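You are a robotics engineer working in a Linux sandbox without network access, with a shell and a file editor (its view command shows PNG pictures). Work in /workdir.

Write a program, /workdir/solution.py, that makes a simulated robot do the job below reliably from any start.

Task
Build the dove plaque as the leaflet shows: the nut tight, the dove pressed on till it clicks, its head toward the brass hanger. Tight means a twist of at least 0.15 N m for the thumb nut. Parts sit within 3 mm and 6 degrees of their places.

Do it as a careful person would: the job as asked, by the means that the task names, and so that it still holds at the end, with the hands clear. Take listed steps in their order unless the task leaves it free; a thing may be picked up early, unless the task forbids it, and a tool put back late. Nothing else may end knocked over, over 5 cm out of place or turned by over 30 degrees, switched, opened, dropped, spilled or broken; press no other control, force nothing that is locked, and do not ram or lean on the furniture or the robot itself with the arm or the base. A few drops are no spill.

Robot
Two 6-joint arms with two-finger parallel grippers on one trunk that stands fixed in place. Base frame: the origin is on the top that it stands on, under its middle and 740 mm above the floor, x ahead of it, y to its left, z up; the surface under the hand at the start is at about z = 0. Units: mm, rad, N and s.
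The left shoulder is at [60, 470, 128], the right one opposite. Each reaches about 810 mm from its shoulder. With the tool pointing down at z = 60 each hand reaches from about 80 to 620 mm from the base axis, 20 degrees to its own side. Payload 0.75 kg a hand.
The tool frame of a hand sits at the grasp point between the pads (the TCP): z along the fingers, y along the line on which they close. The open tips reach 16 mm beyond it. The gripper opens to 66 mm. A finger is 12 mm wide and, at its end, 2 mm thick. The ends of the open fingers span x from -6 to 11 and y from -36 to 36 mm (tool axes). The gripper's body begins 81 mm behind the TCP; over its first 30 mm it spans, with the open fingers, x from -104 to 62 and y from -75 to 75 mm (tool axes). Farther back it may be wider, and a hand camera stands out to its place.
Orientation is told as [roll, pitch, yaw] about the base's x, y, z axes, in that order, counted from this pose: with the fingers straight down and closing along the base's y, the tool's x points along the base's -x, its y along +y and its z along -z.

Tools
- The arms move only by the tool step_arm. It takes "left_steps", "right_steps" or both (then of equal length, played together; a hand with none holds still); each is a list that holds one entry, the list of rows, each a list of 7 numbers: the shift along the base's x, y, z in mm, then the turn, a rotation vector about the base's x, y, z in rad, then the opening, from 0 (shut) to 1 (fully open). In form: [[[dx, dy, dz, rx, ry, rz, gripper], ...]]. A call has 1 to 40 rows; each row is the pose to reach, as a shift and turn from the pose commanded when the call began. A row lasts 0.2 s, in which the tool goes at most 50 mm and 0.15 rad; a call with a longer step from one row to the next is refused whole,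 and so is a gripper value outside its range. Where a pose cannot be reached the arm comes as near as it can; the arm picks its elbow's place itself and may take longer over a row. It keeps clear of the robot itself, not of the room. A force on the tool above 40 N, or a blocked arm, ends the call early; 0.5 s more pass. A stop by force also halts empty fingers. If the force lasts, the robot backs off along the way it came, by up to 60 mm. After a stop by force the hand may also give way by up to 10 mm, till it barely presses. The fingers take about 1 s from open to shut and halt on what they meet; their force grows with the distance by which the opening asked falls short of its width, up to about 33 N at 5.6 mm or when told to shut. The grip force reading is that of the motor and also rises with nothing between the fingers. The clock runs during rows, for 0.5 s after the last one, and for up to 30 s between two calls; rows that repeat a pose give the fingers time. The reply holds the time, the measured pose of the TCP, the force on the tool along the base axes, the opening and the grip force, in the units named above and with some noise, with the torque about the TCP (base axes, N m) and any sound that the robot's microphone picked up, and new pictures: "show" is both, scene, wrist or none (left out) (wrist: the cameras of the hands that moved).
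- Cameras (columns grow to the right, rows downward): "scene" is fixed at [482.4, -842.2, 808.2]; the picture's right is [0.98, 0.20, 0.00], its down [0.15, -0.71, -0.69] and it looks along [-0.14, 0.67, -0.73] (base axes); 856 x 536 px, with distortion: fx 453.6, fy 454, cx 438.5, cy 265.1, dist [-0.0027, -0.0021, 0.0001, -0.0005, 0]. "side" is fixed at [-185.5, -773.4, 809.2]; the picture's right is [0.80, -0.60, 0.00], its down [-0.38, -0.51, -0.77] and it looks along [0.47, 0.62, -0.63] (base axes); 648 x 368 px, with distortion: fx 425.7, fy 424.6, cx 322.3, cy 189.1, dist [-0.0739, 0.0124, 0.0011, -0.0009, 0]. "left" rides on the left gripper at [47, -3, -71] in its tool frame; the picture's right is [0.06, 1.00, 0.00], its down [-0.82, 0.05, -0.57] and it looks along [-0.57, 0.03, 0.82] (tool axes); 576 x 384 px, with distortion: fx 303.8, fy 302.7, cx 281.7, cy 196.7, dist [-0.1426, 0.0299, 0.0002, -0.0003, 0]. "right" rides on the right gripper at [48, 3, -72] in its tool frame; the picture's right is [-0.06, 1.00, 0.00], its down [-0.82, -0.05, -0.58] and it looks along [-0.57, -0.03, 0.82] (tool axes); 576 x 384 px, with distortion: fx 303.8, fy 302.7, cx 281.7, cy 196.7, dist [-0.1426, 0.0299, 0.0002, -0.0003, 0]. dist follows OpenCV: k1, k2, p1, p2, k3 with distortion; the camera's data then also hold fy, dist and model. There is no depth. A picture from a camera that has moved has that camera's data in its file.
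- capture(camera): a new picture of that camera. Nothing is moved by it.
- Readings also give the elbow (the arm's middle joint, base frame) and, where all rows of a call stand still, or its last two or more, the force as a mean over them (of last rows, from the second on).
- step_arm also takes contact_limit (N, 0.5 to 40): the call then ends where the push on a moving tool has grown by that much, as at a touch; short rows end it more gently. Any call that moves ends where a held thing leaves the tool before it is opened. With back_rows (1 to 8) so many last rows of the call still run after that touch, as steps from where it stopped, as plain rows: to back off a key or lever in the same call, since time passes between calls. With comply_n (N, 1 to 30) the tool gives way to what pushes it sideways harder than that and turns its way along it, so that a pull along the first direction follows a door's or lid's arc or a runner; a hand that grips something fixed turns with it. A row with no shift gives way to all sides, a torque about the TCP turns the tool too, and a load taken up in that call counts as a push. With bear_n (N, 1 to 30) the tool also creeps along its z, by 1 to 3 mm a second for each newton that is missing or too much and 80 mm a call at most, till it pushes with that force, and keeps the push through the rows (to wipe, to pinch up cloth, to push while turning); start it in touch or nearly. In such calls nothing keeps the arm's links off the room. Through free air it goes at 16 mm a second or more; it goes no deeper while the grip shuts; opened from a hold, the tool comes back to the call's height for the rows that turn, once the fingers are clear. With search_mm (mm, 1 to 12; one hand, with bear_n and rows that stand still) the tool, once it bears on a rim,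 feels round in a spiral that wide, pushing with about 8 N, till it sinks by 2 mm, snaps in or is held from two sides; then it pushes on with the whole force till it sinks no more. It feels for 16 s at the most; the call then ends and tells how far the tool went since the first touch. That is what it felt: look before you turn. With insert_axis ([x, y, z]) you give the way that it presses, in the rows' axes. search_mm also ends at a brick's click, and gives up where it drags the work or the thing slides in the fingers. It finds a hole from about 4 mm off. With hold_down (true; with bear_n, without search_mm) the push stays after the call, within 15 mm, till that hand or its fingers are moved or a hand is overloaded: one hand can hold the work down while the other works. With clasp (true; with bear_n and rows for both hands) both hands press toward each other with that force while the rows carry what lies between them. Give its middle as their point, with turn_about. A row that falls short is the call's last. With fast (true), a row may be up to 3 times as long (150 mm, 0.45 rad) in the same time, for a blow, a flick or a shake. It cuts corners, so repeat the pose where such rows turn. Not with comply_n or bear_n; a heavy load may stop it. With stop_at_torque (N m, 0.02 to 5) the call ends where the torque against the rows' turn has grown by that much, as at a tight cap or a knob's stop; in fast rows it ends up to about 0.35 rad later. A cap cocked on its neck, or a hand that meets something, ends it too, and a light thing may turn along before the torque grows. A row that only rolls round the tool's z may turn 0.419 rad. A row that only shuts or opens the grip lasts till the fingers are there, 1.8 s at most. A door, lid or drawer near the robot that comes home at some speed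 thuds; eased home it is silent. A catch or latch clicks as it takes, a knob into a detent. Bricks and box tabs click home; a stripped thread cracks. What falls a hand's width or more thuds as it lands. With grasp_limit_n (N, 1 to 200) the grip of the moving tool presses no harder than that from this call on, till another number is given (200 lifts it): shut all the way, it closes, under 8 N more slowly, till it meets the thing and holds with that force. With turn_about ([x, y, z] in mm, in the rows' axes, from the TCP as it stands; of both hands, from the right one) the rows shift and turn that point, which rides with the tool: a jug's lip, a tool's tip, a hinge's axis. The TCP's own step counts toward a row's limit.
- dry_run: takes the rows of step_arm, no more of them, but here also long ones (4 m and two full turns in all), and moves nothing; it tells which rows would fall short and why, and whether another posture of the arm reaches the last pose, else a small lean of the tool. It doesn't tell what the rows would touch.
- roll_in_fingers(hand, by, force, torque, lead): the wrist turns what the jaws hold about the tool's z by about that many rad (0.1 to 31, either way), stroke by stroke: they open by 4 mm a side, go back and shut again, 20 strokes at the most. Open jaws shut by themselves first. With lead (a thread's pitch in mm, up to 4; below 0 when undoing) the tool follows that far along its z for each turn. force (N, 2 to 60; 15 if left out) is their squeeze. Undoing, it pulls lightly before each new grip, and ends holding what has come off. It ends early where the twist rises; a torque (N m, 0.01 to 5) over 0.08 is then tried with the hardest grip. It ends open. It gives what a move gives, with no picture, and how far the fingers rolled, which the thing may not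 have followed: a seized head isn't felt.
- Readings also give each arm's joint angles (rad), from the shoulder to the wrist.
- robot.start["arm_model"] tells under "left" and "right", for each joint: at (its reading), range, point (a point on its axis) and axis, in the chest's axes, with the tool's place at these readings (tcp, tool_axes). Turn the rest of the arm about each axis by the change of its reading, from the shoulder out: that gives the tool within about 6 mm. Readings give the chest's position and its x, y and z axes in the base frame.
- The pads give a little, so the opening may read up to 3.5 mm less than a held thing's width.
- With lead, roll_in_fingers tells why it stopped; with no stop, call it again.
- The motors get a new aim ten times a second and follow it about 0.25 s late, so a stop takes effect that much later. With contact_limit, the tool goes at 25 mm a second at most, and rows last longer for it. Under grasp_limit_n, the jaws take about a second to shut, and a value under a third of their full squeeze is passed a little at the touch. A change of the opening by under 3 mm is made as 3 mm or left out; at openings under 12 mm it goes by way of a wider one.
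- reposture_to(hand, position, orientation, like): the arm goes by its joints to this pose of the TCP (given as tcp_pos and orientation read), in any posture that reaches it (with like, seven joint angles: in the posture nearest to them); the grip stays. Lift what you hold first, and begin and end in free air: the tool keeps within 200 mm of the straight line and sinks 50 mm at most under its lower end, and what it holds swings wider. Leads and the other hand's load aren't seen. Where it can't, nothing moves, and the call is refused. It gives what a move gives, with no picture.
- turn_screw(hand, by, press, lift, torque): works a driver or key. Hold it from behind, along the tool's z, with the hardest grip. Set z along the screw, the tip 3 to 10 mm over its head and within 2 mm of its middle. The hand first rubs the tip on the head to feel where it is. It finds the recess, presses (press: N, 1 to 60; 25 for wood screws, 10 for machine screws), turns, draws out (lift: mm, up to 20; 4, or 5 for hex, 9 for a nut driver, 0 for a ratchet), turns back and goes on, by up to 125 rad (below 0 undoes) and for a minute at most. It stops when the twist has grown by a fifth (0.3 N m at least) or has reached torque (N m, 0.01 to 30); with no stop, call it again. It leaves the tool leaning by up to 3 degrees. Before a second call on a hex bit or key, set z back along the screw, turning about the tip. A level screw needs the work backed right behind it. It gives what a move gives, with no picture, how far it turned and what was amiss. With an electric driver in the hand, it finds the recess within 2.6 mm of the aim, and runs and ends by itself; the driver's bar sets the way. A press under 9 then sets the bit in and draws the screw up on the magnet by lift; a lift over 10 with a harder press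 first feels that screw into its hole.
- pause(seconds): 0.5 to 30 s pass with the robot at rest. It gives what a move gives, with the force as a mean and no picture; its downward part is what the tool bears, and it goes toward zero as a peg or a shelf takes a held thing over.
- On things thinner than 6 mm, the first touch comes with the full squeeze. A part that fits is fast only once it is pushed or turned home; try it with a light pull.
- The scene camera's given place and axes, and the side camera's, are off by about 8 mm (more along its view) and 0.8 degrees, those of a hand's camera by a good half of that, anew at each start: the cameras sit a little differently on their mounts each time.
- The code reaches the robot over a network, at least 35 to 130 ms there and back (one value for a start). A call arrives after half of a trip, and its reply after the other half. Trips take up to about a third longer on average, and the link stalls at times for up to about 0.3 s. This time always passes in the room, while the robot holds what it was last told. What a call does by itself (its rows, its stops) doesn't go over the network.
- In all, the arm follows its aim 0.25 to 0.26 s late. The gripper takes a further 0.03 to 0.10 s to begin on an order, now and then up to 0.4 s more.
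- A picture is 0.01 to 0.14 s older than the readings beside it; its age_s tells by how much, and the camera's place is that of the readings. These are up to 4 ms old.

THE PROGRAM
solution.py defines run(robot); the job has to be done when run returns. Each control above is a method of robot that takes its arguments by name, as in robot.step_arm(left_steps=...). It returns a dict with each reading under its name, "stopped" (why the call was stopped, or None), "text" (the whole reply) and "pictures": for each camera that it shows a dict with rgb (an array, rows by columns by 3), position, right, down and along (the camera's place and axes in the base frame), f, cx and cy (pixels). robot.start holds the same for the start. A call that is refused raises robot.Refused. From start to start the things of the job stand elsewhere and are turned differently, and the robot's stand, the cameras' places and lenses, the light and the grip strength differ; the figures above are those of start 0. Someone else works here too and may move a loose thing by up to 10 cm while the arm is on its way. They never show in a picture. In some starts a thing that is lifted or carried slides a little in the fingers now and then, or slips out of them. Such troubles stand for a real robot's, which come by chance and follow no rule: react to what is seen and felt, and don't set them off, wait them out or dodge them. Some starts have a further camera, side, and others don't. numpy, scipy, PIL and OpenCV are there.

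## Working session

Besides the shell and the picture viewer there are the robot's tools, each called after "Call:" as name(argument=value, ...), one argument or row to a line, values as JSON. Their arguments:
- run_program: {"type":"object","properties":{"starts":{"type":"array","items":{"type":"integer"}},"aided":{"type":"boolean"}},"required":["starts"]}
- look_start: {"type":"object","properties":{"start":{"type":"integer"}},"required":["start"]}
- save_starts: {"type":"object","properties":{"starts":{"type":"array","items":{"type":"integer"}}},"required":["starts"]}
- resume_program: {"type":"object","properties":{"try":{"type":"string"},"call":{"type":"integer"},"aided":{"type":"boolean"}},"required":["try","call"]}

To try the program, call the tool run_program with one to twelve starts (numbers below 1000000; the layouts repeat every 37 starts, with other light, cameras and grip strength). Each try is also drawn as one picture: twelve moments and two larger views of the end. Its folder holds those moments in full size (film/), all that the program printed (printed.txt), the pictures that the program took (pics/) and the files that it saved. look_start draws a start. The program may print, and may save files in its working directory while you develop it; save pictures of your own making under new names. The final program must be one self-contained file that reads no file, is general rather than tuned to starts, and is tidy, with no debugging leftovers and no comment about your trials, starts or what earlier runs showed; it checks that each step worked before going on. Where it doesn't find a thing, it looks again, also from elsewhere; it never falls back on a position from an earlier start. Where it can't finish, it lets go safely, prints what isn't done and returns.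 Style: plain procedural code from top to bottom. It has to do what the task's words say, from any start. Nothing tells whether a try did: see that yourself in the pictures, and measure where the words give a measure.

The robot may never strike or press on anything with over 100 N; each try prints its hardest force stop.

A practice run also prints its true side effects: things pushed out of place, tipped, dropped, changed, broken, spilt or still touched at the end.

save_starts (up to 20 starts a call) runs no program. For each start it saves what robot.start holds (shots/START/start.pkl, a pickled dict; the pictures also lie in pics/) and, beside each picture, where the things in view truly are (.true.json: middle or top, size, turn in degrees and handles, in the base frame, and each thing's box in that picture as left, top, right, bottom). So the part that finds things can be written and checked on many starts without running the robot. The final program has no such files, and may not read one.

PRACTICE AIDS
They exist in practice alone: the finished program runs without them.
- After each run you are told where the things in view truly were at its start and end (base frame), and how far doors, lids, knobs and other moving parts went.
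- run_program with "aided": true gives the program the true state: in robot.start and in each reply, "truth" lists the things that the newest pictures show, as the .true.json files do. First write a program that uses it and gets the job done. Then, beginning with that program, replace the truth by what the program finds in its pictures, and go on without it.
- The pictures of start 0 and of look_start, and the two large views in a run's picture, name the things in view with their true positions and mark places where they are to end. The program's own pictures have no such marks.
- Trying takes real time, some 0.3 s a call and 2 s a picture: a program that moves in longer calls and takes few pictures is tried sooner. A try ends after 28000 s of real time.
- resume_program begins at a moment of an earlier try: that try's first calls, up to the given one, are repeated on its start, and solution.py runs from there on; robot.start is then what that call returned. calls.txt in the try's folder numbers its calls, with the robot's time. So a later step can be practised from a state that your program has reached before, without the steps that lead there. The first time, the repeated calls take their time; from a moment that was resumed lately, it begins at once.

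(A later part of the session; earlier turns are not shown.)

```bash
cd /workdir && wc -l src/* && cat mk.sh rs.sh && cat tmp/r9.py
```

```text
   93 src/10_head.py
   51 src/20_kin.py
   98 src/30_models.py
  317 src/40_vision.py
  179 src/50_arms.py
  157 src/60_room.py
  329 src/70_find.py
  264 src/80_hands.py
  259 src/85_rays.py
  227 src/90_centre.py
   97 src/95_run.py
 2071 total
#!/bin/bash
# usage: mk.sh [tail files]  -> solution.py = src/* + tails ; without tails, lines ending in '# DEV' are dropped
cd /workdir
if [ $# = 0 ]; then cat src/*.py | grep -v '# DEV$' > solution.py; else cat src/*.py "$@" > solution.py; fi
python3 -m py_compile solution.py && wc -l solution.py
#!/bin/bash
# rs.sh RUNDIR CALL [tails] : build solution.py for resume_program
cd /workdir; python3 -c "print('RESUME=',($2,open('runs/$1/ck%04d.pkl'%$2,'rb').read()))" > dev/resume.py; shift; shift; ./mk.sh dev/log.py dev/resume.py "$@"
exec(open('/workdir/tmp/devlib.py').read())
import re
rows=[]
for d in sorted(glob.glob('runs/'+sys.argv[1])):
    t=open(d+'/log.txt').read();S=sends(d);C=calls(d);arms,_=ck(d[5:])
    for b in t.split('\ntake ')[1:]:
        b=b.split('\nCK')[0]
        if '\n slot' not in b or not b.startswith('long') or 'SLOT' not in b: continue
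        m=list(re.finditer(r'held (\d+).*\n  home \[([^\]]*)\](?: TRUE.*z ([\d.]+) tilt (\d+) r ([\d.]+))?',b))[-1];v=[float(x) for x in m[2].split()]
        c=pickle.load(open(f'{d}/shot{int(m[1]):03d}.pkl','rb'))['call'];h=b.split()[2];A=arms[HANDS.index(h)]
        T=[true_tool(A,read_joints(C[c+k][2],h)) for k in range(3)];q=read_joints(C[c][2],h)
        mv=[carry(inv(T[0])@x,FINGERTIPS)-FINGERTIPS for x in T[1:]]
        sl=re.search(r'SLOT .*?\[([^\]]*)\](?: TRUE.*tilt (\d+) r (.*))?',b)
        rows.append(('BAD' if 'MISHAP' in b else 'ok ',int(re.search(r'reach (\d+)',b.split('\n slot')[1])[1]),d[14:]+h[0],c,'q6 %.1f'%q[5],'x %.1f z %.1f p %d'%(v[0],v[2],v[4]),'T',m[3],m[4],m[5],'ease %.1f %.1f'%(mv[0][0],-mv[0][2]),'open %.1f %.1f'%(mv[1][0],-mv[1][2]),'->',sl[3]))
for r in sorted(rows): print(*r)
```

```bash
cd /workdir && cat src/10_head* src/20_kin* src/30_models*
```

```text
"""Builds the dove plaque: long rays, short rays, clamp disc, thumb nut, dove.

The arms' readings are some millimetres and degrees off, while the dovetails have half a
millimetre of play. So every part is measured with the hand cameras, by fitting a model of
its edges, and each move is reckoned from what the camera of the moving hand sees.
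Units are mm, rad and N. A pose is a 4 x 4 matrix.
"""
import cv2
import numpy as np
from scipy.ndimage import gaussian_filter1d
from scipy.optimize import least_squares
from scipy.spatial.transform import Rotation

HANDS = ("left", "right")
inv = np.linalg.inv
norm = np.linalg.norm


class Record:
    """Some values kept together by name."""

    def __init__(self, **values):
        self.__dict__.update(values)


class Mishap(Exception):
    """A step has not worked and is to be tried again."""


class Lost(Mishap):
    """A thing has to be looked for before the step is tried again."""


class Unfinished(Exception):
    """The job cannot be taken any further."""


# ---------------------------------------------------------------- poses

def pose(position=(0, 0, 0), turn=(0, 0, 0)):
    """The pose with this position and this rotation vector."""
    result = np.eye(4)
    result[:3, :3] = cv2.Rodrigues(np.array(turn, float))[0]
    result[:3, 3] = position
    return result


def flat(x, y, yaw, z=0.0):
    return pose((x, y, z), (0, 0, yaw))


def six(frame):
    """A pose as its position and rotation vector in one array."""
    return np.r_[frame[:3, 3], Rotation.from_matrix(frame[:3, :3]).as_rotvec()]


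def from_six(values):
    return pose(values[:3], values[3:6])


def carry(frame, points):
    return np.asarray(points, float) @ frame[:3, :3].T + frame[:3, 3]


def yaw_of(frame):
    return np.arctan2(frame[1, 0], frame[0, 0])


def tilt_of(frame):
    return np.arccos(np.clip(abs(frame[2, 2]), 0, 1))


def levelled(frame, z=0.0):
    return flat(frame[0, 3], frame[1, 3], yaw_of(frame), z)


def shifted(frame, shift):
    return pose(shift) @ frame


def raised(frame, height):
    return shifted(frame, (0, 0, height))


def wrap(angle):
    return (angle + np.pi) % (2 * np.pi) - np.pi


def apart(first, second):
    """The level distance between two poses."""
    return norm(first[:2, 3] - second[:2, 3])


# ---------------------------------------------------------------- the arms' geometry

SHOULDER = {"left": np.array([60.0, 470.0, 128.0]), "right": np.array([60.0, -470.0, 128.0])}
UPPER_ARM = np.array([59.55, 0.0, 300.0])
FOREARM = 300.0
HAND_LENGTH = 199.75
DOWN = np.diag([-1.0, 1.0, -1.0, 1.0])
FLANGE = np.array([[0.0, 0.0, 1.0], [0.0, 1.0, 0.0], [-1.0, 0.0, 0.0]])
JOINT_LOW = np.array([-3.0, -1.75, 0.45, -1.5, 0.15, -3.02])
JOINT_HIGH = np.array([3.0, 1.17, 3.05, 1.5, 2.16, 3.02])


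def about(axis, angle):
    result = np.eye(3)
    first, second = (axis + 1) % 3, (axis + 2) % 3
    result[first, first] = result[second, second] = np.cos(angle)
    result[second, first] = np.sin(angle)
    result[first, second] = -result[second, first]
    return result


def tool_pose(hand, joints):
    upper = about(2, joints[0]) @ about(1, joints[1])
    fore = upper @ about(1, joints[2] - np.pi / 2)
    result = np.eye(4)
    result[:3, :3] = fore @ about(0, joints[3]) @ about(1, joints[4]) @ about(0, joints[5]) @ FLANGE
    result[:3, 3] = SHOULDER[hand] + upper @ UPPER_ARM + fore[:, 0] * FOREARM + result[:3, 2] * HAND_LENGTH
    return result


def joint_angles(hand, tool):
    """The elbow-up joint angles for a tool pose; beyond reach, those of the stretched arm."""
    wrist = tool[:3, 3] - tool[:3, 2] * HAND_LENGTH - SHOULDER[hand]
    upper, crank = norm(UPPER_ARM), np.arctan2(UPPER_ARM[0], UPPER_ARM[2])
    bend = np.arccos(np.clip((wrist @ wrist - upper ** 2 - FOREARM ** 2) / (2 * upper * FOREARM), -1, 1))
    waist = np.arctan2(wrist[1], wrist[0])
    lean = np.arctan2(np.hypot(wrist[0], wrist[1]), wrist[2])
    lean -= np.arctan2(FOREARM * np.sin(bend), upper + FOREARM * np.cos(bend))
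    rest = (about(2, waist) @ about(1, lean + bend - np.pi / 2)).T @ tool[:3, :3] @ FLANGE.T
    return np.array([waist, lean - crank, bend + crank, np.arctan2(rest[1, 0], -rest[2, 0]),
                     np.arccos(np.clip(rest[0, 0], -1, 1)), np.arctan2(rest[0, 1], rest[0, 2])])


def read_joints(reply, hand):
    """The joint angles of a reply, taken from its tool pose, which is told more finely."""
    tool = np.eye(4)
    tool[:3, :3] = Rotation.from_euler("xyz", reply[hand + "_orientation"]).as_matrix() @ DOWN[:3, :3]
    tool[:3, 3] = reply[hand + "_tcp_pos"]
    return joint_angles(hand, tool)


# ---------------------------------------------------------------- the parts' shapes
# A model is a list of prisms. Its origin lies on its underside: on the axis of the plate, the
# disc and the nut, under the dove's socket, and at the dovetail's end of a ray. Its x points to
# the plate's hanger, to the dove's head and to a ray's round end.

TABLE, BLUE, WOOD, WHITE, GOLD, RED, STEEL, FINGER, NOT_TABLE = range(9)
TOP_COLOUR = np.array([(130, 95, 75), (80, 140, 200), (220, 170, 110), (235, 230, 220),
                       (200, 140, 30), (205, 60, 60), (150, 150, 150), (30, 28, 26)], float)
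WALL_COLOUR = TOP_COLOUR * np.array([1, 0.6, 0.45, 0.7, 0.7, 0.6, 1, 1])[:, None]

PLATE_RADIUS, PLATE_TOP, TEETH_TOP, BOLT_TOP = 94.2, 9.0, 16.5, 61.0
SLOT_END, SLOT_MOUTH = 33.8, 53.75
RAY_HEIGHT, DISC_HEIGHT, NUT_HEIGHT = 12.0, 18.0, 11.0
SLOT_ANGLE = np.pi / 6


def prism(outline, bottom, top, tone, sharp=True):
    """An upright prism over an anticlockwise outline, with points sampled along that outline.

    Only the edges of a sharp prism are fitted; the others merely hide what lies behind them.
    """
    outline = np.asarray(outline, float)
    corners, points, ways = [], [], []
    for start, end in zip(outline, np.roll(outline, -1, axis=0)):
        length = norm(end - start)
        pieces, samples = int(length / 12) + 1, int(length / 1.8) + 1
        corners += [start + (end - start) * i / pieces for i in range(pieces)]
        points += [start + (end - start) * (i + 0.7) / (samples + 0.4) for i in range(samples)]
        ways += [(end - start) / length] * samples
    return Record(corners=np.array(corners), points=np.array(points), ways=np.array(ways),
                  bottom=bottom, top=top, tone=tone, sharp=sharp)


def ellipse(length, width, sides=48, x=0.0, first=0.0):
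    angles = first + np.arange(sides) * 2 * np.pi / sides
    return np.c_[x + length * np.cos(angles), width * np.sin(angles)]


def mirrored(half):
    """The whole outline of a shape whose left half is given from its front to its back."""
    return list(half) + [(x, -y) for x, y in reversed(half) if y > 0]


def turned(outline, angle):
    return np.asarray(outline, float) @ about(2, angle)[:2, :2].T


def ray_outline(length, widest, dovetail):
    tip = [(widest[0] + (length - widest[0]) * np.cos(a), widest[1] * np.sin(a)) for a in np.radians([0, 30, 60, 90])]
    return mirrored(tip + dovetail)


def plate_model():
    slot = [(SLOT_MOUTH, -5.0), (SLOT_END, -6.95), (SLOT_END, 6.95), (SLOT_MOUTH, 5.0)]
    stripe = [(59.0, -4.1), (90.4, -4.1), (90.4, 4.1), (59.0, 4.1)]
    model = [prism(ellipse(PLATE_RADIUS, PLATE_RADIUS, 72), 0, PLATE_TOP - 0.3, BLUE)]
    model += [prism(turned(stripe, k * SLOT_ANGLE), PLATE_TOP, PLATE_TOP, GOLD if k % 2 else WHITE)
              for k in range(12)]
    model.append(prism(np.vstack([turned(slot, k * SLOT_ANGLE) for k in range(12)]), PLATE_TOP, TEETH_TOP, WOOD))
    model.append(prism(ellipse(2.8, 2.8, 12), TEETH_TOP, BOLT_TOP, STEEL, sharp=False))
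    return model


LONG_RAY = ray_outline(106.8, (91.4, 13.2), [(25.8, 7.15), (19.9, 4.2), (0, 6.4)])
SHORT_RAY = ray_outline(75.2, (64.0, 10.4), [(25.9, 6.9), (19.9, 4.35), (0, 6.35)])
DOVE_FEATHERS = [(9.6, 0), (9.5, 11.3), (19.3, 19.5), (29.3, 31.6), (35.6, 41.7), (38.4, 48.6), (38.0, 52.0),
                 (34.4, 51.7), (25.1, 44.4), (26.1, 54.3), (24.6, 57.3), (21.3, 56.0), (14.2, 46.1),
                 (12.7, 52.2), (10.6, 54.5), (7.6, 52.6), (4.0, 43.2), (0.5, 46.3), (-2.5, 44.2), (-3.7, 35.8),
                 (-6.5, 35.7), (-8.2, 32.3), (-6.6, 24.1), (-3.6, 18.0), (1.3, 12.1), (0.3, 5.0), (-21.4, 5.8),
                 (-27.0, 10.0), (-34.1, 13.2), (-40.4, 14.7), (-45.6, 14.5), (-47.5, 11.5), (-45.6, 8.4),
                 (-51.0, 7.0), (-52.8, 3.8), (-48.4, 0)]

MODELS = {
    "plate": plate_model(),
    "long ray": [prism(LONG_RAY, 0, RAY_HEIGHT, GOLD)],
    "long ray's face": [prism(LONG_RAY, RAY_HEIGHT, RAY_HEIGHT, GOLD)],
    "short ray": [prism(SHORT_RAY, 0, RAY_HEIGHT, WHITE)],
    "disc": [prism(ellipse(55, 55, 64), 0, 6.4, RED), prism(ellipse(19.6, 19.6, 36), 6.4, 18.5, RED),
             prism(ellipse(3.5, 3.5, 16), 20, 20, FINGER)],
    "hanger": [prism(ellipse(15.3, 15.3, 24, x=123.4), 0, 3, GOLD), prism(ellipse(7, 7, 16, x=123.4), 3.1, 3.1, TABLE)],
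    "nut": [prism(ellipse(13.8, 13.8, 24), 0, NUT_HEIGHT, GOLD)],
    "dove": [prism(mirrored(DOVE_FEATHERS), 0, 5.6, WHITE),
             prism(ellipse(8.5, 8.5, 16, x=31), 6, 14, WHITE, sharp=False),
             prism(ellipse(27, 11.3, 24), 0, 17, WHITE, sharp=False)],
}

# The room that a thing takes on the table: circles along its x, each as (x, radius).
FOOTPRINTS = {
    "plate": [(0, 95)],
    "plaque": [(0, 143)],
    "long ray": [(x, max(6.5, 5 + x / 11)) for x in range(5, 94, 8)],
    "short ray": [(x, max(6.5, 5 + x / 11)) for x in np.linspace(5, 65, 9)],
    "disc": [(0, 55)],
    "nut": [(0, 14)],
    "dove": [(2, 61)],
}
```

```bash
cd /workdir && cat src/40_vision* src/50_arms*
```

```text
# ---------------------------------------------------------------- pictures

# A finger's outline as the hand camera sees it, in tool axes with y counted from the pad's face:
# its near edge, the corners of its tip and its far edge.
FINGER_EDGES = np.array([[(14.36, 14.9, -14.0), (8.3, 2.05, 16.0)], [(8.3, 0.25, 16.2), (-1.3, 0.0, 15.75)],
                         [(-1.3, 0.0, 15.75), (-15.7, 3.96, -24.0)]])
FINGER_COVER = np.array([(30, 70, -42), (23, 30, -38), (19, 19, -28), (15.2, 14.9, -14), (12.2, 8.5, 1), (9.3, 2, 17),
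                         (9.3, -0.6, 17), (-1.8, -0.8, 17), (-8.5, 1.2, -4), (-15.7, 3.2, -24), (-24, 4, -50),
                         (-24, 3, -80), (0, 70, -80), (25, 70, -60)])


def project(picture, points):
    """The pixels of points given in the camera's axes."""
    k1, k2, p1, p2, k3 = picture["dist"]
    depth = np.maximum(points[..., 2], 5.0)
    x, y = np.clip(points[..., 0] / depth, -3, 3), np.clip(points[..., 1] / depth, -3, 3)
    r2 = x * x + y * y
    gain = 1 + r2 * (k1 + r2 * (k2 + r2 * k3))
    return np.stack([picture["f"] * (x * gain + 2 * p1 * x * y + p2 * (r2 + 2 * x * x)) + picture["cx"],
                     picture["fy"] * (y * gain + p1 * (r2 + 2 * y * y) + 2 * p2 * x * y) + picture["cy"]], -1)


def pixels_of(shot, frame, points):
    """The pixels of points given in the axes of a pose."""
    return project(shot.picture, carry(inv(shot.camera) @ frame, points))


def sample(image, pixels, outside=0, smooth=True):
    """The image's values at a table of pixels."""
    pixels = pixels.astype(np.float32)
    return cv2.remap(image, pixels[..., 0], pixels[..., 1], cv2.INTER_LINEAR if smooth else cv2.INTER_NEAREST,
                     borderValue=(outside,) * 4)


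def fill(image, pixels, value):
    cv2.fillPoly(image, [np.round(pixels * 16).astype(np.int32)], value, shift=4)


def camera_axes(picture):
    """The camera's pose as a picture tells it."""
    left, _, right = np.linalg.svd(np.array([picture["right"], picture["down"], picture["along"]]).T)
    result = pose(picture["position"])
    result[:3, :3] = left @ right
    return result


def finger_mask(picture, mount, gap):
    mask = np.zeros(picture["rgb"].shape[:2], np.uint8)
    outline = np.vstack([np.linspace(a, b, 4, endpoint=False)
                         for a, b in zip(FINGER_COVER, np.roll(FINGER_COVER, -1, axis=0))])
    for side in (1, -1):
        fill(mask, project(picture, carry(inv(mount), (outline + (0, gap / 2, 0)) * (1, side, 1))), 1)
    return mask > 0


def ramp(values, zero, one):
    return np.clip((values - zero) / (one - zero), 0, 1)


def altered(record, **changes):
    return Record(**{**vars(record), **changes})


def yellowness(shot):
    """The picture as a measure from 0 to 1 that is high on gold, whatever it mirrors and also where it glints."""
    red, green, blue = np.log(shot.rgb + 20).transpose(2, 0, 1)
    return np.minimum(ramp(2 * green - red - blue, 0.1, 0.5) + ramp(shot.rgb[..., 1], 205, 245), 1)


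def colour_maps(shot):
    """For each tone, how much each pixel looks like it (0 to 1); under FINGER, what is hidden."""
    if shot.maps is None:
        red, green, blue = np.log(cv2.GaussianBlur(shot.rgb, (0, 0), 0.7) + 6).transpose(2, 0, 1)
        warmth, purple = (red - blue) / 2, red + blue - 2 * green
        table = (abs(warmth - 0.31) < 0.19) & (abs(purple - 0.03) < 0.12) & (red > 4.0) & ~shot.fingers
        small = cv2.resize(np.dstack([warmth * table, purple * table, green * table, table]).astype(np.float32),
                           None, fx=0.125, fy=0.125, interpolation=cv2.INTER_AREA)
        small = cv2.GaussianBlur(small, (0, 0), 4) + 0.02 * cv2.GaussianBlur(small, (0, 0), 16)
        small += 1e-3 * np.array([0.3, 0.02, 4.55, 1], np.float32)
        near = cv2.resize(small[..., :3] / small[..., 3:], shot.fingers.shape[::-1])
        cooler, purple, brighter = near[..., 0] - warmth, purple - near[..., 1], green - near[..., 2]
        lit = ramp(red, 3.4, 3.8)
        grain = cv2.GaussianBlur(abs(cv2.GaussianBlur(green, (0, 0), 1) - cv2.GaussianBlur(green, (0, 0), 2)), (0, 0), 1.5)
        brown = ramp(abs(cooler), 0.14, 0.08) * ramp(abs(purple), 0.14, 0.08)
        shot.maps = {
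            TABLE: brown * ramp(grain, 0.016, 0.008),
            NOT_TABLE: 1 - brown * ramp(brighter, 0.25, 0.12),
            BLUE: ramp(warmth, -0.05, -0.2) * ramp(blue, 3.6, 4.0),
            WHITE: ramp(cooler, 0.06, 0.14) * ramp(brighter, 0.15, 0.35) * ramp(warmth, -0.15, -0.05),
            GOLD: ramp(purple - ramp(brighter, 0.08, 0.3) * 0.3, -0.14, -0.3) * lit * ramp(warmth, -0.1, 0.0),
            RED: ramp(purple, 0.25, 0.5) * lit,
            FINGER: np.maximum(shot.fingers, ramp(np.maximum(red, blue) - near[..., 2], -0.3, -0.55)
                               * ramp(warmth, 0.25, 0.15)).astype(np.float32),
        }
    return shot.maps


# ---------------------------------------------------------------- fitting models to edges

def render(shot, scene):
    """Paints a scene, a list of (model, pose), as labels, layer by layer from below.

    Prism number n shows as 2n + 2 on its walls and 2n + 3 on its top; 0 is the table, 1 a finger.
    """
    labels = np.zeros(shot.fingers.shape, np.uint8)
    prisms = [(part, frame) for model, frame in scene for part in model]
    floors = carry(inv(scene[0][1]), [frame[:3, 3] for _, frame in prisms])[:, 2]
    tops = np.round(floors + [part.top for part, _ in prisms], 2)
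    levels = np.unique(tops)
    for below, level in zip([-np.inf, *levels], levels):
        faces = []
        for number, (part, frame) in enumerate(prisms):
            if floors[number] + part.bottom < level + 0.01 and tops[number] >= level:
                heights = np.clip(np.array([below, level]) - floors[number], part.bottom, part.top)
                low, high = (pixels_of(shot, frame, np.insert(part.corners, 2, z, axis=1)) for z in heights)
                if np.ptp(heights) > 0.02:
                    walls = np.stack([low, np.roll(low, -1, axis=0), np.roll(high, -1, axis=0), high], axis=1)
                    for wall in np.round(walls * 16).astype(np.int32):
                        cv2.fillConvexPoly(labels, wall, 2 * number + 2, shift=4)
                if tops[number] == level:
                    faces.append((high, 2 * number + 3))
        for outline, label in faces:
            fill(labels, outline, label)
    labels[shot.fingers] = 1
    tones = np.array([TABLE, FINGER] + [part.tone for part, _ in prisms for _ in range(2)])
    colours = np.where((np.arange(len(tones)) % 2 == 1)[:, None], TOP_COLOUR[tones], WALL_COLOUR[tones])
    return labels, tones, colours


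def edge_pixels(shot, frame, points, ways):
    """The pixels of edge points and the normals there that point out of the shape."""
    pixels = pixels_of(shot, frame, points)
    along = pixels_of(shot, frame, points + 0.1 * ways) - pixels
    along /= np.maximum(norm(along, axis=1), 1e-9)[:, None]
    return pixels, np.c_[-along[:, 1], along[:, 0]]


def visible_edges(shot, scene, numbers):
    """The edge points of some things of a scene that should show, in the first one's axes, with the change of colour there.

    The walls of gold mirror what lies before them, so their foot is of no use on blue.
    """
    labels, tones, colours = render(shot, scene)
    prisms = [(part, frame, index in numbers) for index, (model, frame) in enumerate(scene) for part in model]
    found = []
    for number, (part, frame, wanted) in enumerate(prisms):
        for z, label in ((part.top, 2 * number + 3), (part.bottom, 2 * number + 2)):
            if not (wanted and part.sharp) or (label % 2 == 0 and part.top == part.bottom):
                continue
            points, ways = np.insert(part.points, 2, z, axis=1), np.insert(part.ways, 2, 0, axis=1)
            pixels, normals = edge_pixels(shot, frame, points, ways)
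            around = sample(labels, pixels[:, None] + normals[:, None] * np.array([-2.6, -1.5, 1.5, 2.8])[:, None],
                            outside=1, smooth=False)
            inner, outer = around[:, 1], around[:, 2]
            use = (inner == label) & (around[:, 0] // 2 == number + 1) & (outer != label) & (outer == around[:, 3])
            use &= (outer != 1) & (tones[outer] != STEEL) & (outer != 2 * number + 3)
            if part.tone == GOLD:
                use &= (tones[outer] != GOLD) & ((tones[outer] != BLUE) | (label % 2 == 1))
            change = colours[outer] - colours[inner]
            change /= np.maximum(norm(change, axis=1), 1e-9)[:, None]
            change[(tones[outer] == GOLD) | (part.tone == GOLD)] = 0
            own = inv(scene[numbers[0]][1]) @ frame
            found.append((carry(own, points[use]), ways[use] @ own[:3, :3].T, change[use]))
    points, ways, change = (np.concatenate(column) for column in zip(*found))
    return Record(shot=shot, points=points, ways=ways, change=change)


def find_edges(edges, frame, reach):
    """Looks across each edge point for the edge whose colour changes as expected; gives its pixel, normal and strength."""
    pixels, normals = edge_pixels(edges.shot, frame, edges.points, edges.ways)
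    steps = np.arange(-reach - 2, reach + 2.01, 0.5)
    profiles = sample(edges.shot.rgb, pixels[:, None] + normals[:, None] * steps[:, None])
    slopes = 2 * gaussian_filter1d(profiles, 1.4, axis=1, order=1)[:, 3:-3]
    steps = steps[3:-3]
    size = norm(slopes, axis=2) + 1e-6
    agreement = np.where(edges.change.any(axis=1)[:, None], np.einsum("nsc,nc->ns", slopes, edges.change) / size, 1)
    strength = size * ramp(agreement, -0.1, 0.4)
    peaks = (strength[:, 1:-1] >= strength[:, :-2]) & (strength[:, 1:-1] > strength[:, 2:])
    merit = peaks * np.sqrt(strength[:, 1:-1]) * np.exp(-0.5 * (steps[1:-1] / (reach + 1)) ** 2)
    best, rows = merit.argmax(axis=1) + 1, np.arange(len(pixels))
    before, peak, after = (strength[rows, best + k] for k in (-1, 0, 1))
    offset = steps[best] + 0.25 * (before - after) / np.minimum(before - 2 * peak + after, -1e-6)
    return pixels + normals * offset[:, None], normals, peak * (merit.max(axis=1) > 0)


def leash(spread, pivot=(0, 0, 0)):
    """The information matrix of a pose that may be off by these shifts and turns about a pivot."""
    lever = np.eye(6)
    lever[:3, 3:] = np.cross(pivot, np.eye(3))
    return lever.T @ np.diag(1 / np.asarray(spread, float) ** 2) @ lever


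def fit_edges(sights, frame, prior, stiffness, reach):
    """Moves a pose, held toward a prior, till the edge points of each shot lie on that picture's edges.

    Gives the pose, the share of the points that have found their edge, and the information matrix.
    """
    goals, normals, strength = map(np.concatenate, zip(*(find_edges(edges, frame, reach) for edges in sights)))
    weight = ramp(strength, 3, 9)
    nudges = np.diag([0.01] * 3 + [0.0001] * 3)

    def misses(trial):
        pixels = np.vstack([pixels_of(edges.shot, trial, edges.points) for edges in sights])
        return ((pixels - goals) * normals).sum(axis=1)

    miss = misses(frame)
    slopes = np.array([(misses(frame @ from_six(nudge)) - miss) / nudge.max() for nudge in nudges]).T
    for scale in np.geomspace(0.6 * reach, 0.2 * reach + 0.1, 6):
        trust = weight / (1 + (miss / scale) ** 2) ** 2
        information = slopes.T @ (slopes * trust[:, None])
        pull = slopes.T @ (trust * miss) + stiffness @ six(inv(prior) @ frame)
        frame = frame @ from_six(-np.linalg.solve(information + stiffness, pull))
        miss = misses(frame)
    return frame, np.mean((weight > 0.3) & (abs(miss) < 0.9)), information


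def fit_thing(shots, scene, numbers, stiffness, reaches, riders=()):
    """Fits some things of a scene as one body and gives the first one's pose; the riders merely move with them."""
    scene = list(scene)
    prior = scene[numbers[0]][1]
    fit = Record(frame=prior)
    for reach in reaches:
        sights = [visible_edges(shot, scene, numbers) for shot in shots]
        sights = [edges for edges in sights if len(edges.points) >= 12]
        if not sights:
            return Record(frame=fit.frame, share=0.0, count=0, information=np.zeros((6, 6)))
        before = fit.frame
        fit.frame, fit.share, fit.information = fit_edges(sights, before, prior, stiffness, reach)
        fit.count = int(fit.share * sum(len(edges.points) for edges in sights))
        for number in {*numbers, *riders}:
            scene[number] = (scene[number][0], fit.frame @ inv(before) @ scene[number][1])
    return fit


def fit_part(shots, scene, kind, frame, stiffness, reaches=(6, 4, 2.5, 1.5)):
    """Fits a thing that lies about at a pose, before a scene."""
    return fit_thing(shots, scene + [(MODELS[kind], frame)], [len(scene)], stiffness, reaches)


def find_mount(shot, nominal):
    """Where the camera sits on its hand, told by where it sees the open fingers."""
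    points, ways = [], []
    for side in (1, -1):
        for (start, end), count in zip((FINGER_EDGES + (0, shot.gap / 2, 0)) * (1, side, 1), (20, 8, 20)):
            points.append(start + np.linspace(0.1, 0.9, count)[:, None] * (end - start))
            ways.append(np.tile(side * (end - start) / norm(end - start), (count, 1)))
    points, ways = np.vstack(points), np.vstack(ways)
    frame, brightened = inv(nominal), altered(shot, rgb=20 * np.sqrt(shot.rgb), camera=np.eye(4))
    normals = edge_pixels(brightened, frame, points, ways)[1]
    light = cv2.GaussianBlur(np.log(shot.rgb.max(axis=2) + 15), (0, 0), 2)
    shifts = np.mgrid[-10:10.1:1, -10:10.1:1, -18:18.1:2].reshape(3, -1).T
    pixels = project(shot.picture, carry(frame, points)[None] + shifts[:, None])
    rise = sample(light, pixels + normals) - sample(light, pixels - normals)
    fitted = shifted(frame, shifts[np.clip(rise, -0.1, 0.1).mean(axis=1).argmax()])
    edges = Record(shot=brightened, points=points, ways=ways, change=np.full((len(points), 3), 3 ** -0.5))
    for reach in (5, 3, 1.5):
        fitted = fit_edges([edges], fitted, frame, leash([8] * 3 + [0.004] * 3), reach)[0]
    return inv(fitted)


# ---------------------------------------------------------------- searching from above

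def sharpness(shot, points):
    """How finely a shot resolves a level surface at these points."""
    return shot.camera[2, 3] * (100 / norm(points - shot.camera[:3, 3], axis=-1)) ** 3


def overhead(shots, tone, centre, half, step, z):
    """The plane at height z from straight above, its rows running along y: where it has a tone, and where it is seen."""
    line = np.arange(-half, half + 1) * step
    x, y = np.meshgrid(centre[0] + line, centre[1] + line)
    plane = np.dstack([x, y, np.full_like(x, z)])
    match, seen, weight = np.zeros((3, *x.shape), np.float32)
    for shot in shots:
        maps, points = colour_maps(shot), carry(inv(shot.camera), plane).astype(np.float32)
        pixels = project(shot.picture, points)
        shown = (1 - sample(maps[FINGER], pixels, outside=1)) * (points[..., 2] > 20)
        trust = shown * sharpness(shot, plane)
        match += trust * sample(maps[tone], pixels)
        weight += trust
        seen = np.maximum(seen, shown)
    return seen * match / (weight + 1e-6), seen


def template(scene, tone, yaw, half, step, rim):
    """A scene from above as two masks, each summing to 1: where a tone shows, and a rim round that."""
    image = np.zeros((2 * half + 1,) * 2, np.uint8)
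    for part, frame in sorted(((part, frame) for model, frame in scene for part in model),
                              key=lambda entry: entry[0].top + entry[1][2, 3]):
        outline = carry(flat(0, 0, yaw) @ frame, np.insert(part.corners, 2, 0, axis=1))[:, :2]
        fill(image, outline / step + half, int(part.tone == tone))
    distance = cv2.distanceTransform(1 - image, cv2.DIST_L2, 3) * step
    around = (distance > rim[0]) & (distance <= rim[1])
    return (image / image.sum()).astype(np.float32), (around / around.sum()).astype(np.float32)


def search(shots, scene, tone, z, centre, radius, yaws, step, rim):
    """Matches a scene's plan with the pictures round a place by one tone; gives the best places as (score, pose)."""
    size = max(norm(carry(frame, np.insert(part.corners, 2, 0, axis=1))[:, :2], axis=1).max()
               for model, frame in scene for part in model if part.tone == tone)
    half, reach = int((size + rim[1]) / step) + 1, int(radius / step) + 1
    match, seen = overhead(shots, tone, centre, half + reach, step, z)
    best = np.full((2 * reach + 1,) * 2, -1, np.float32)
    best_yaw = np.zeros_like(best)
    for yaw in yaws:
        inside, around = (cv2.matchTemplate(match, mask, cv2.TM_CCORR)
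                          / (0.92 * cv2.matchTemplate(seen, mask, cv2.TM_CCORR) + 0.08)
                          for mask in template(scene, tone, yaw, half, step, rim))
        better = inside - around > best
        best[better], best_yaw[better] = (inside - around)[better], yaw
    window = np.ones((2 * int(12 / step) + 1,) * 2, np.uint8)
    rows, columns = np.nonzero((best >= cv2.dilate(best, window)) & (best > 0.15))
    places = [(best[r, c], flat(centre[0] + (c - reach) * step, centre[1] + (r - reach) * step, best_yaw[r, c]))
              for r, c in zip(rows, columns)]
    return sorted(places, key=lambda place: -place[0])


# ---------------------------------------------------------------- moving the arms
# A joint trails its command, by its load and by its friction. An arm's record keeps how far
# each command leads at present (lead) and which way each joint went last (ways).

BLOCKED = 13.0


def true_tool(arm, joints):
    """Where the tool truly is at these readings."""
    return arm.stand @ tool_pose(arm.hand, joints + arm.errors)


def aim(arm, tool):
    """The readings at which the tool truly has this pose."""
    return wrap(joint_angles(arm.hand, inv(arm.stand) @ tool) - arm.errors)


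def reach_of(arm, frame):
    return norm(frame[:2, 3] - SHOULDER[arm.hand][:2])


def trail(arm, joints, ways):
    """By how much the commands have to lead for the joints to get to these readings, going these ways."""
    reach = reach_of(arm, tool_pose(arm.hand, joints)) / 1000
    return (np.array([0, -51 * reach, -7, 0, 0, 0]) + ways * np.array([3, 3 + 35 * reach, 5, 2, 4, 2])) / 1000


def take_readings(arm, reply):
    arm.reply = reply
    arm.joints = read_joints(reply, arm.hand)
    arm.tool = true_tool(arm, arm.joints)
    arm.gap = reply[arm.hand + "_finger_gap"]
    arm.heard += str(reply.get("heard", ""))


def row_count(arm, here, there, step):
    """In how many rows the joints get from here to there if the tool goes at most that far in each."""
    tools = [tool_pose(arm.hand, joints) for joints in np.linspace(here, there, 7)]
    strides = np.array([six(inv(a) @ b) for a, b in zip(tools, tools[1:])])
    return int(6 * max(norm(strides[:, :3], axis=1).max() / step, norm(strides[:, 3:], axis=1).max() / 0.14)) + 1


def as_rows(arm, commands):
    base = tool_pose(arm.hand, arm.joints + arm.lead)
    tools = [tool_pose(arm.hand, joints) for joints in commands]
    rows = [np.r_[tool[:3, 3] - base[:3, 3], six(tool @ inv(base))[3:], arm.grip].tolist() for tool in tools]
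    return {arm.hand + "_steps": [rows]}


def note_stop(arm):
    """After a stop the command rests where the arm has come to rest."""
    arm.ways = np.zeros(6)
    arm.lead = trail(arm, arm.joints, arm.ways)


def send(arm, commands):
    """Plays joint commands, each as one row or as few as will do."""
    path = []
    for here, there in zip([arm.joints + arm.lead] + commands, commands):
        path += list(np.linspace(here, there, row_count(arm, here, there, 46) + 1)[1:])
    for first in range(0, len(path), 40):
        part = path[first:first + 40]
        take_readings(arm, arm.robot.step_arm(**as_rows(arm, part)))
        if arm.reply["stopped"]:
            note_stop(arm)
            raise Mishap(f"the {arm.hand} arm was stopped: {arm.reply['stopped']}")
        arm.lead = part[-1] - arm.joints
        if "out of reach" in arm.reply["text"]:
            arm.lead = trail(arm, arm.joints, arm.ways)
            print("  SHORT", arm.robot.calls, arm.reply["text"].split("out of reach")[1].split(chr(10))[0][-90:])  # DEV


def move_joints(arm, stations, step=42.0):
    """Goes through a list of readings. After a long way, where the joints have got to tells their lead anew."""
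    start, commands = arm.joints, []
    surplus = np.clip(arm.lead - trail(arm, start, arm.ways), -0.008, 0.008)
    for here, there in zip([start] + stations, stations):
        ways = np.where(abs(there - here) > 0.002, np.sign(there - here), arm.ways)
        leg = np.linspace(here, there, row_count(arm, here, there, step) + 1)
        for joints in leg[1:] if ways[1] == arm.ways[1] else leg:
            commands.append(joints + trail(arm, joints, ways) + surplus * np.exp(-3 * abs(joints - start).max()))
        arm.ways = ways
    send(arm, commands + commands[-1:])
    if abs(arm.joints - start).max() > 0.4:
        usual = trail(arm, arm.joints, arm.ways)
        arm.lead = usual + np.clip(0.7 * (arm.lead - usual), -0.015, 0.015)


def move(arm, *tools, step=42.0):
    move_joints(arm, [aim(arm, tool) for tool in tools], step)


def settle(arm, joints):
    """Brings all joints but the shoulder finely to readings close by, with a dying wiggle that frees them of friction."""
    joints = np.r_[joints[0], arm.joints[1], joints[2:]]
    arm.ways = np.zeros(6)
    usual = trail(arm, joints, arm.ways)
    swing = np.array([10, 0, -22, 10, 22, 10]) / 1000 * min(1, reach_of(arm, arm.tool) / 300)
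    send(arm, [joints + usual + swing * size for size in (-0.5, 0.9, -0.82, 0.74, -0.66, 0.58, -0.5, 0.42, -0.34, 0, 0)])
    arm.lead += (usual - arm.lead) * (0.5, 0, 0.5, 0.5, 0.5, 0.5)


def hover(arm, tool, height):
    """Settles the arm about so high above a pose that the shoulder alone can then take it to."""
    joints = aim(arm, tool)
    above = joints - (0, height / reach_of(arm, tool), 0, 0, 0, 0)
    for _ in range(3):
        spare = (above[1] - arm.joints[1]) * reach_of(arm, tool)
        if not -4 < spare < 7 or abs(above - arm.joints).max() > 0.06:
            move_joints(arm, [above], step=20)
    settle(arm, joints)


def sink(arm, depth, elbow=0.0, wags=()):
    """Lets the shoulder alone, which keeps the other joints as they are, take the command so much lower.

    The elbow may bend by some angle on the way, and the wrist roll through a list of angles.
    """
    ways = np.r_[arm.ways[0], np.sign(depth), arm.ways[2:]]
    start = arm.joints + arm.lead + trail(arm, arm.joints, ways) - trail(arm, arm.joints, arm.ways)
    end = start + (0, depth / reach_of(arm, arm.tool), elbow, 0, 0, 0)
    path = np.linspace(start, end, max(int(abs(depth) / 5) + 2, len(wags)))
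    path[:len(wags), 5] += wags
    arm.ways = ways
    send(arm, list(path))


def bearing_down(arm):
    return arm.reply[arm.hand + "_contact_force"][2]


def lower(arm, depth, nudges):
    """Sinks the tool so far unless it is blocked, with at most so many nudges more where it falls short.

    Tells how much of the way is left.
    """
    goal = arm.tool[2, 3] - depth
    if depth > 10:
        sink(arm, depth - 6)
    if arm.tool[2, 3] > goal + 0.5 and bearing_down(arm) < BLOCKED:
        sink(arm, min(arm.tool[2, 3] - goal, 10))
    for _ in range(nudges):
        if arm.tool[2, 3] > goal + 0.8 and bearing_down(arm) < BLOCKED:
            sink(arm, 0.0035 * reach_of(arm, arm.tool))
    return arm.tool[2, 3] - goal


def turn_wrist(arm, turns):
    """Lets the wrist alone turn the command through these rotation vectors in tool axes."""
    wrist = tool_pose(arm.hand, arm.joints + arm.lead) @ pose((0, 0, -HAND_LENGTH))
    send(arm, [joint_angles(arm.hand, wrist @ pose(turn=turn) @ pose((0, 0, HAND_LENGTH))) for turn in turns])


def set_grip(arm, gap):
    arm.grip = min(1.0, gap / 66)
    send(arm, [arm.joints + arm.lead])


def make_shot(arm, picture):
    """A picture from the arm's camera with all that is known about it."""
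    return Record(picture=picture, rgb=picture["rgb"].astype(np.float32), arm=arm, joints=arm.joints, gap=arm.gap,
                  camera=arm.tool @ arm.mount, fingers=finger_mask(picture, arm.mount, arm.gap), maps=None)


def look(arm):
    return make_shot(arm, arm.robot.capture(camera=arm.hand)["pictures"][arm.hand])


def new_arm(robot, hand):
    picture = robot.start["pictures"][hand]
    arm = Record(robot=robot, hand=hand, errors=np.zeros(6), stand=np.eye(4), ways=np.zeros(6), grip=1.0, held=None,
                 heard="")
    take_readings(arm, robot.start)
    arm.lead = trail(arm, arm.joints, arm.ways)
    arm.mount = inv(tool_pose(hand, arm.joints)) @ camera_axes(picture)
    arm.mount = find_mount(make_shot(arm, picture), arm.mount)
    return arm
```

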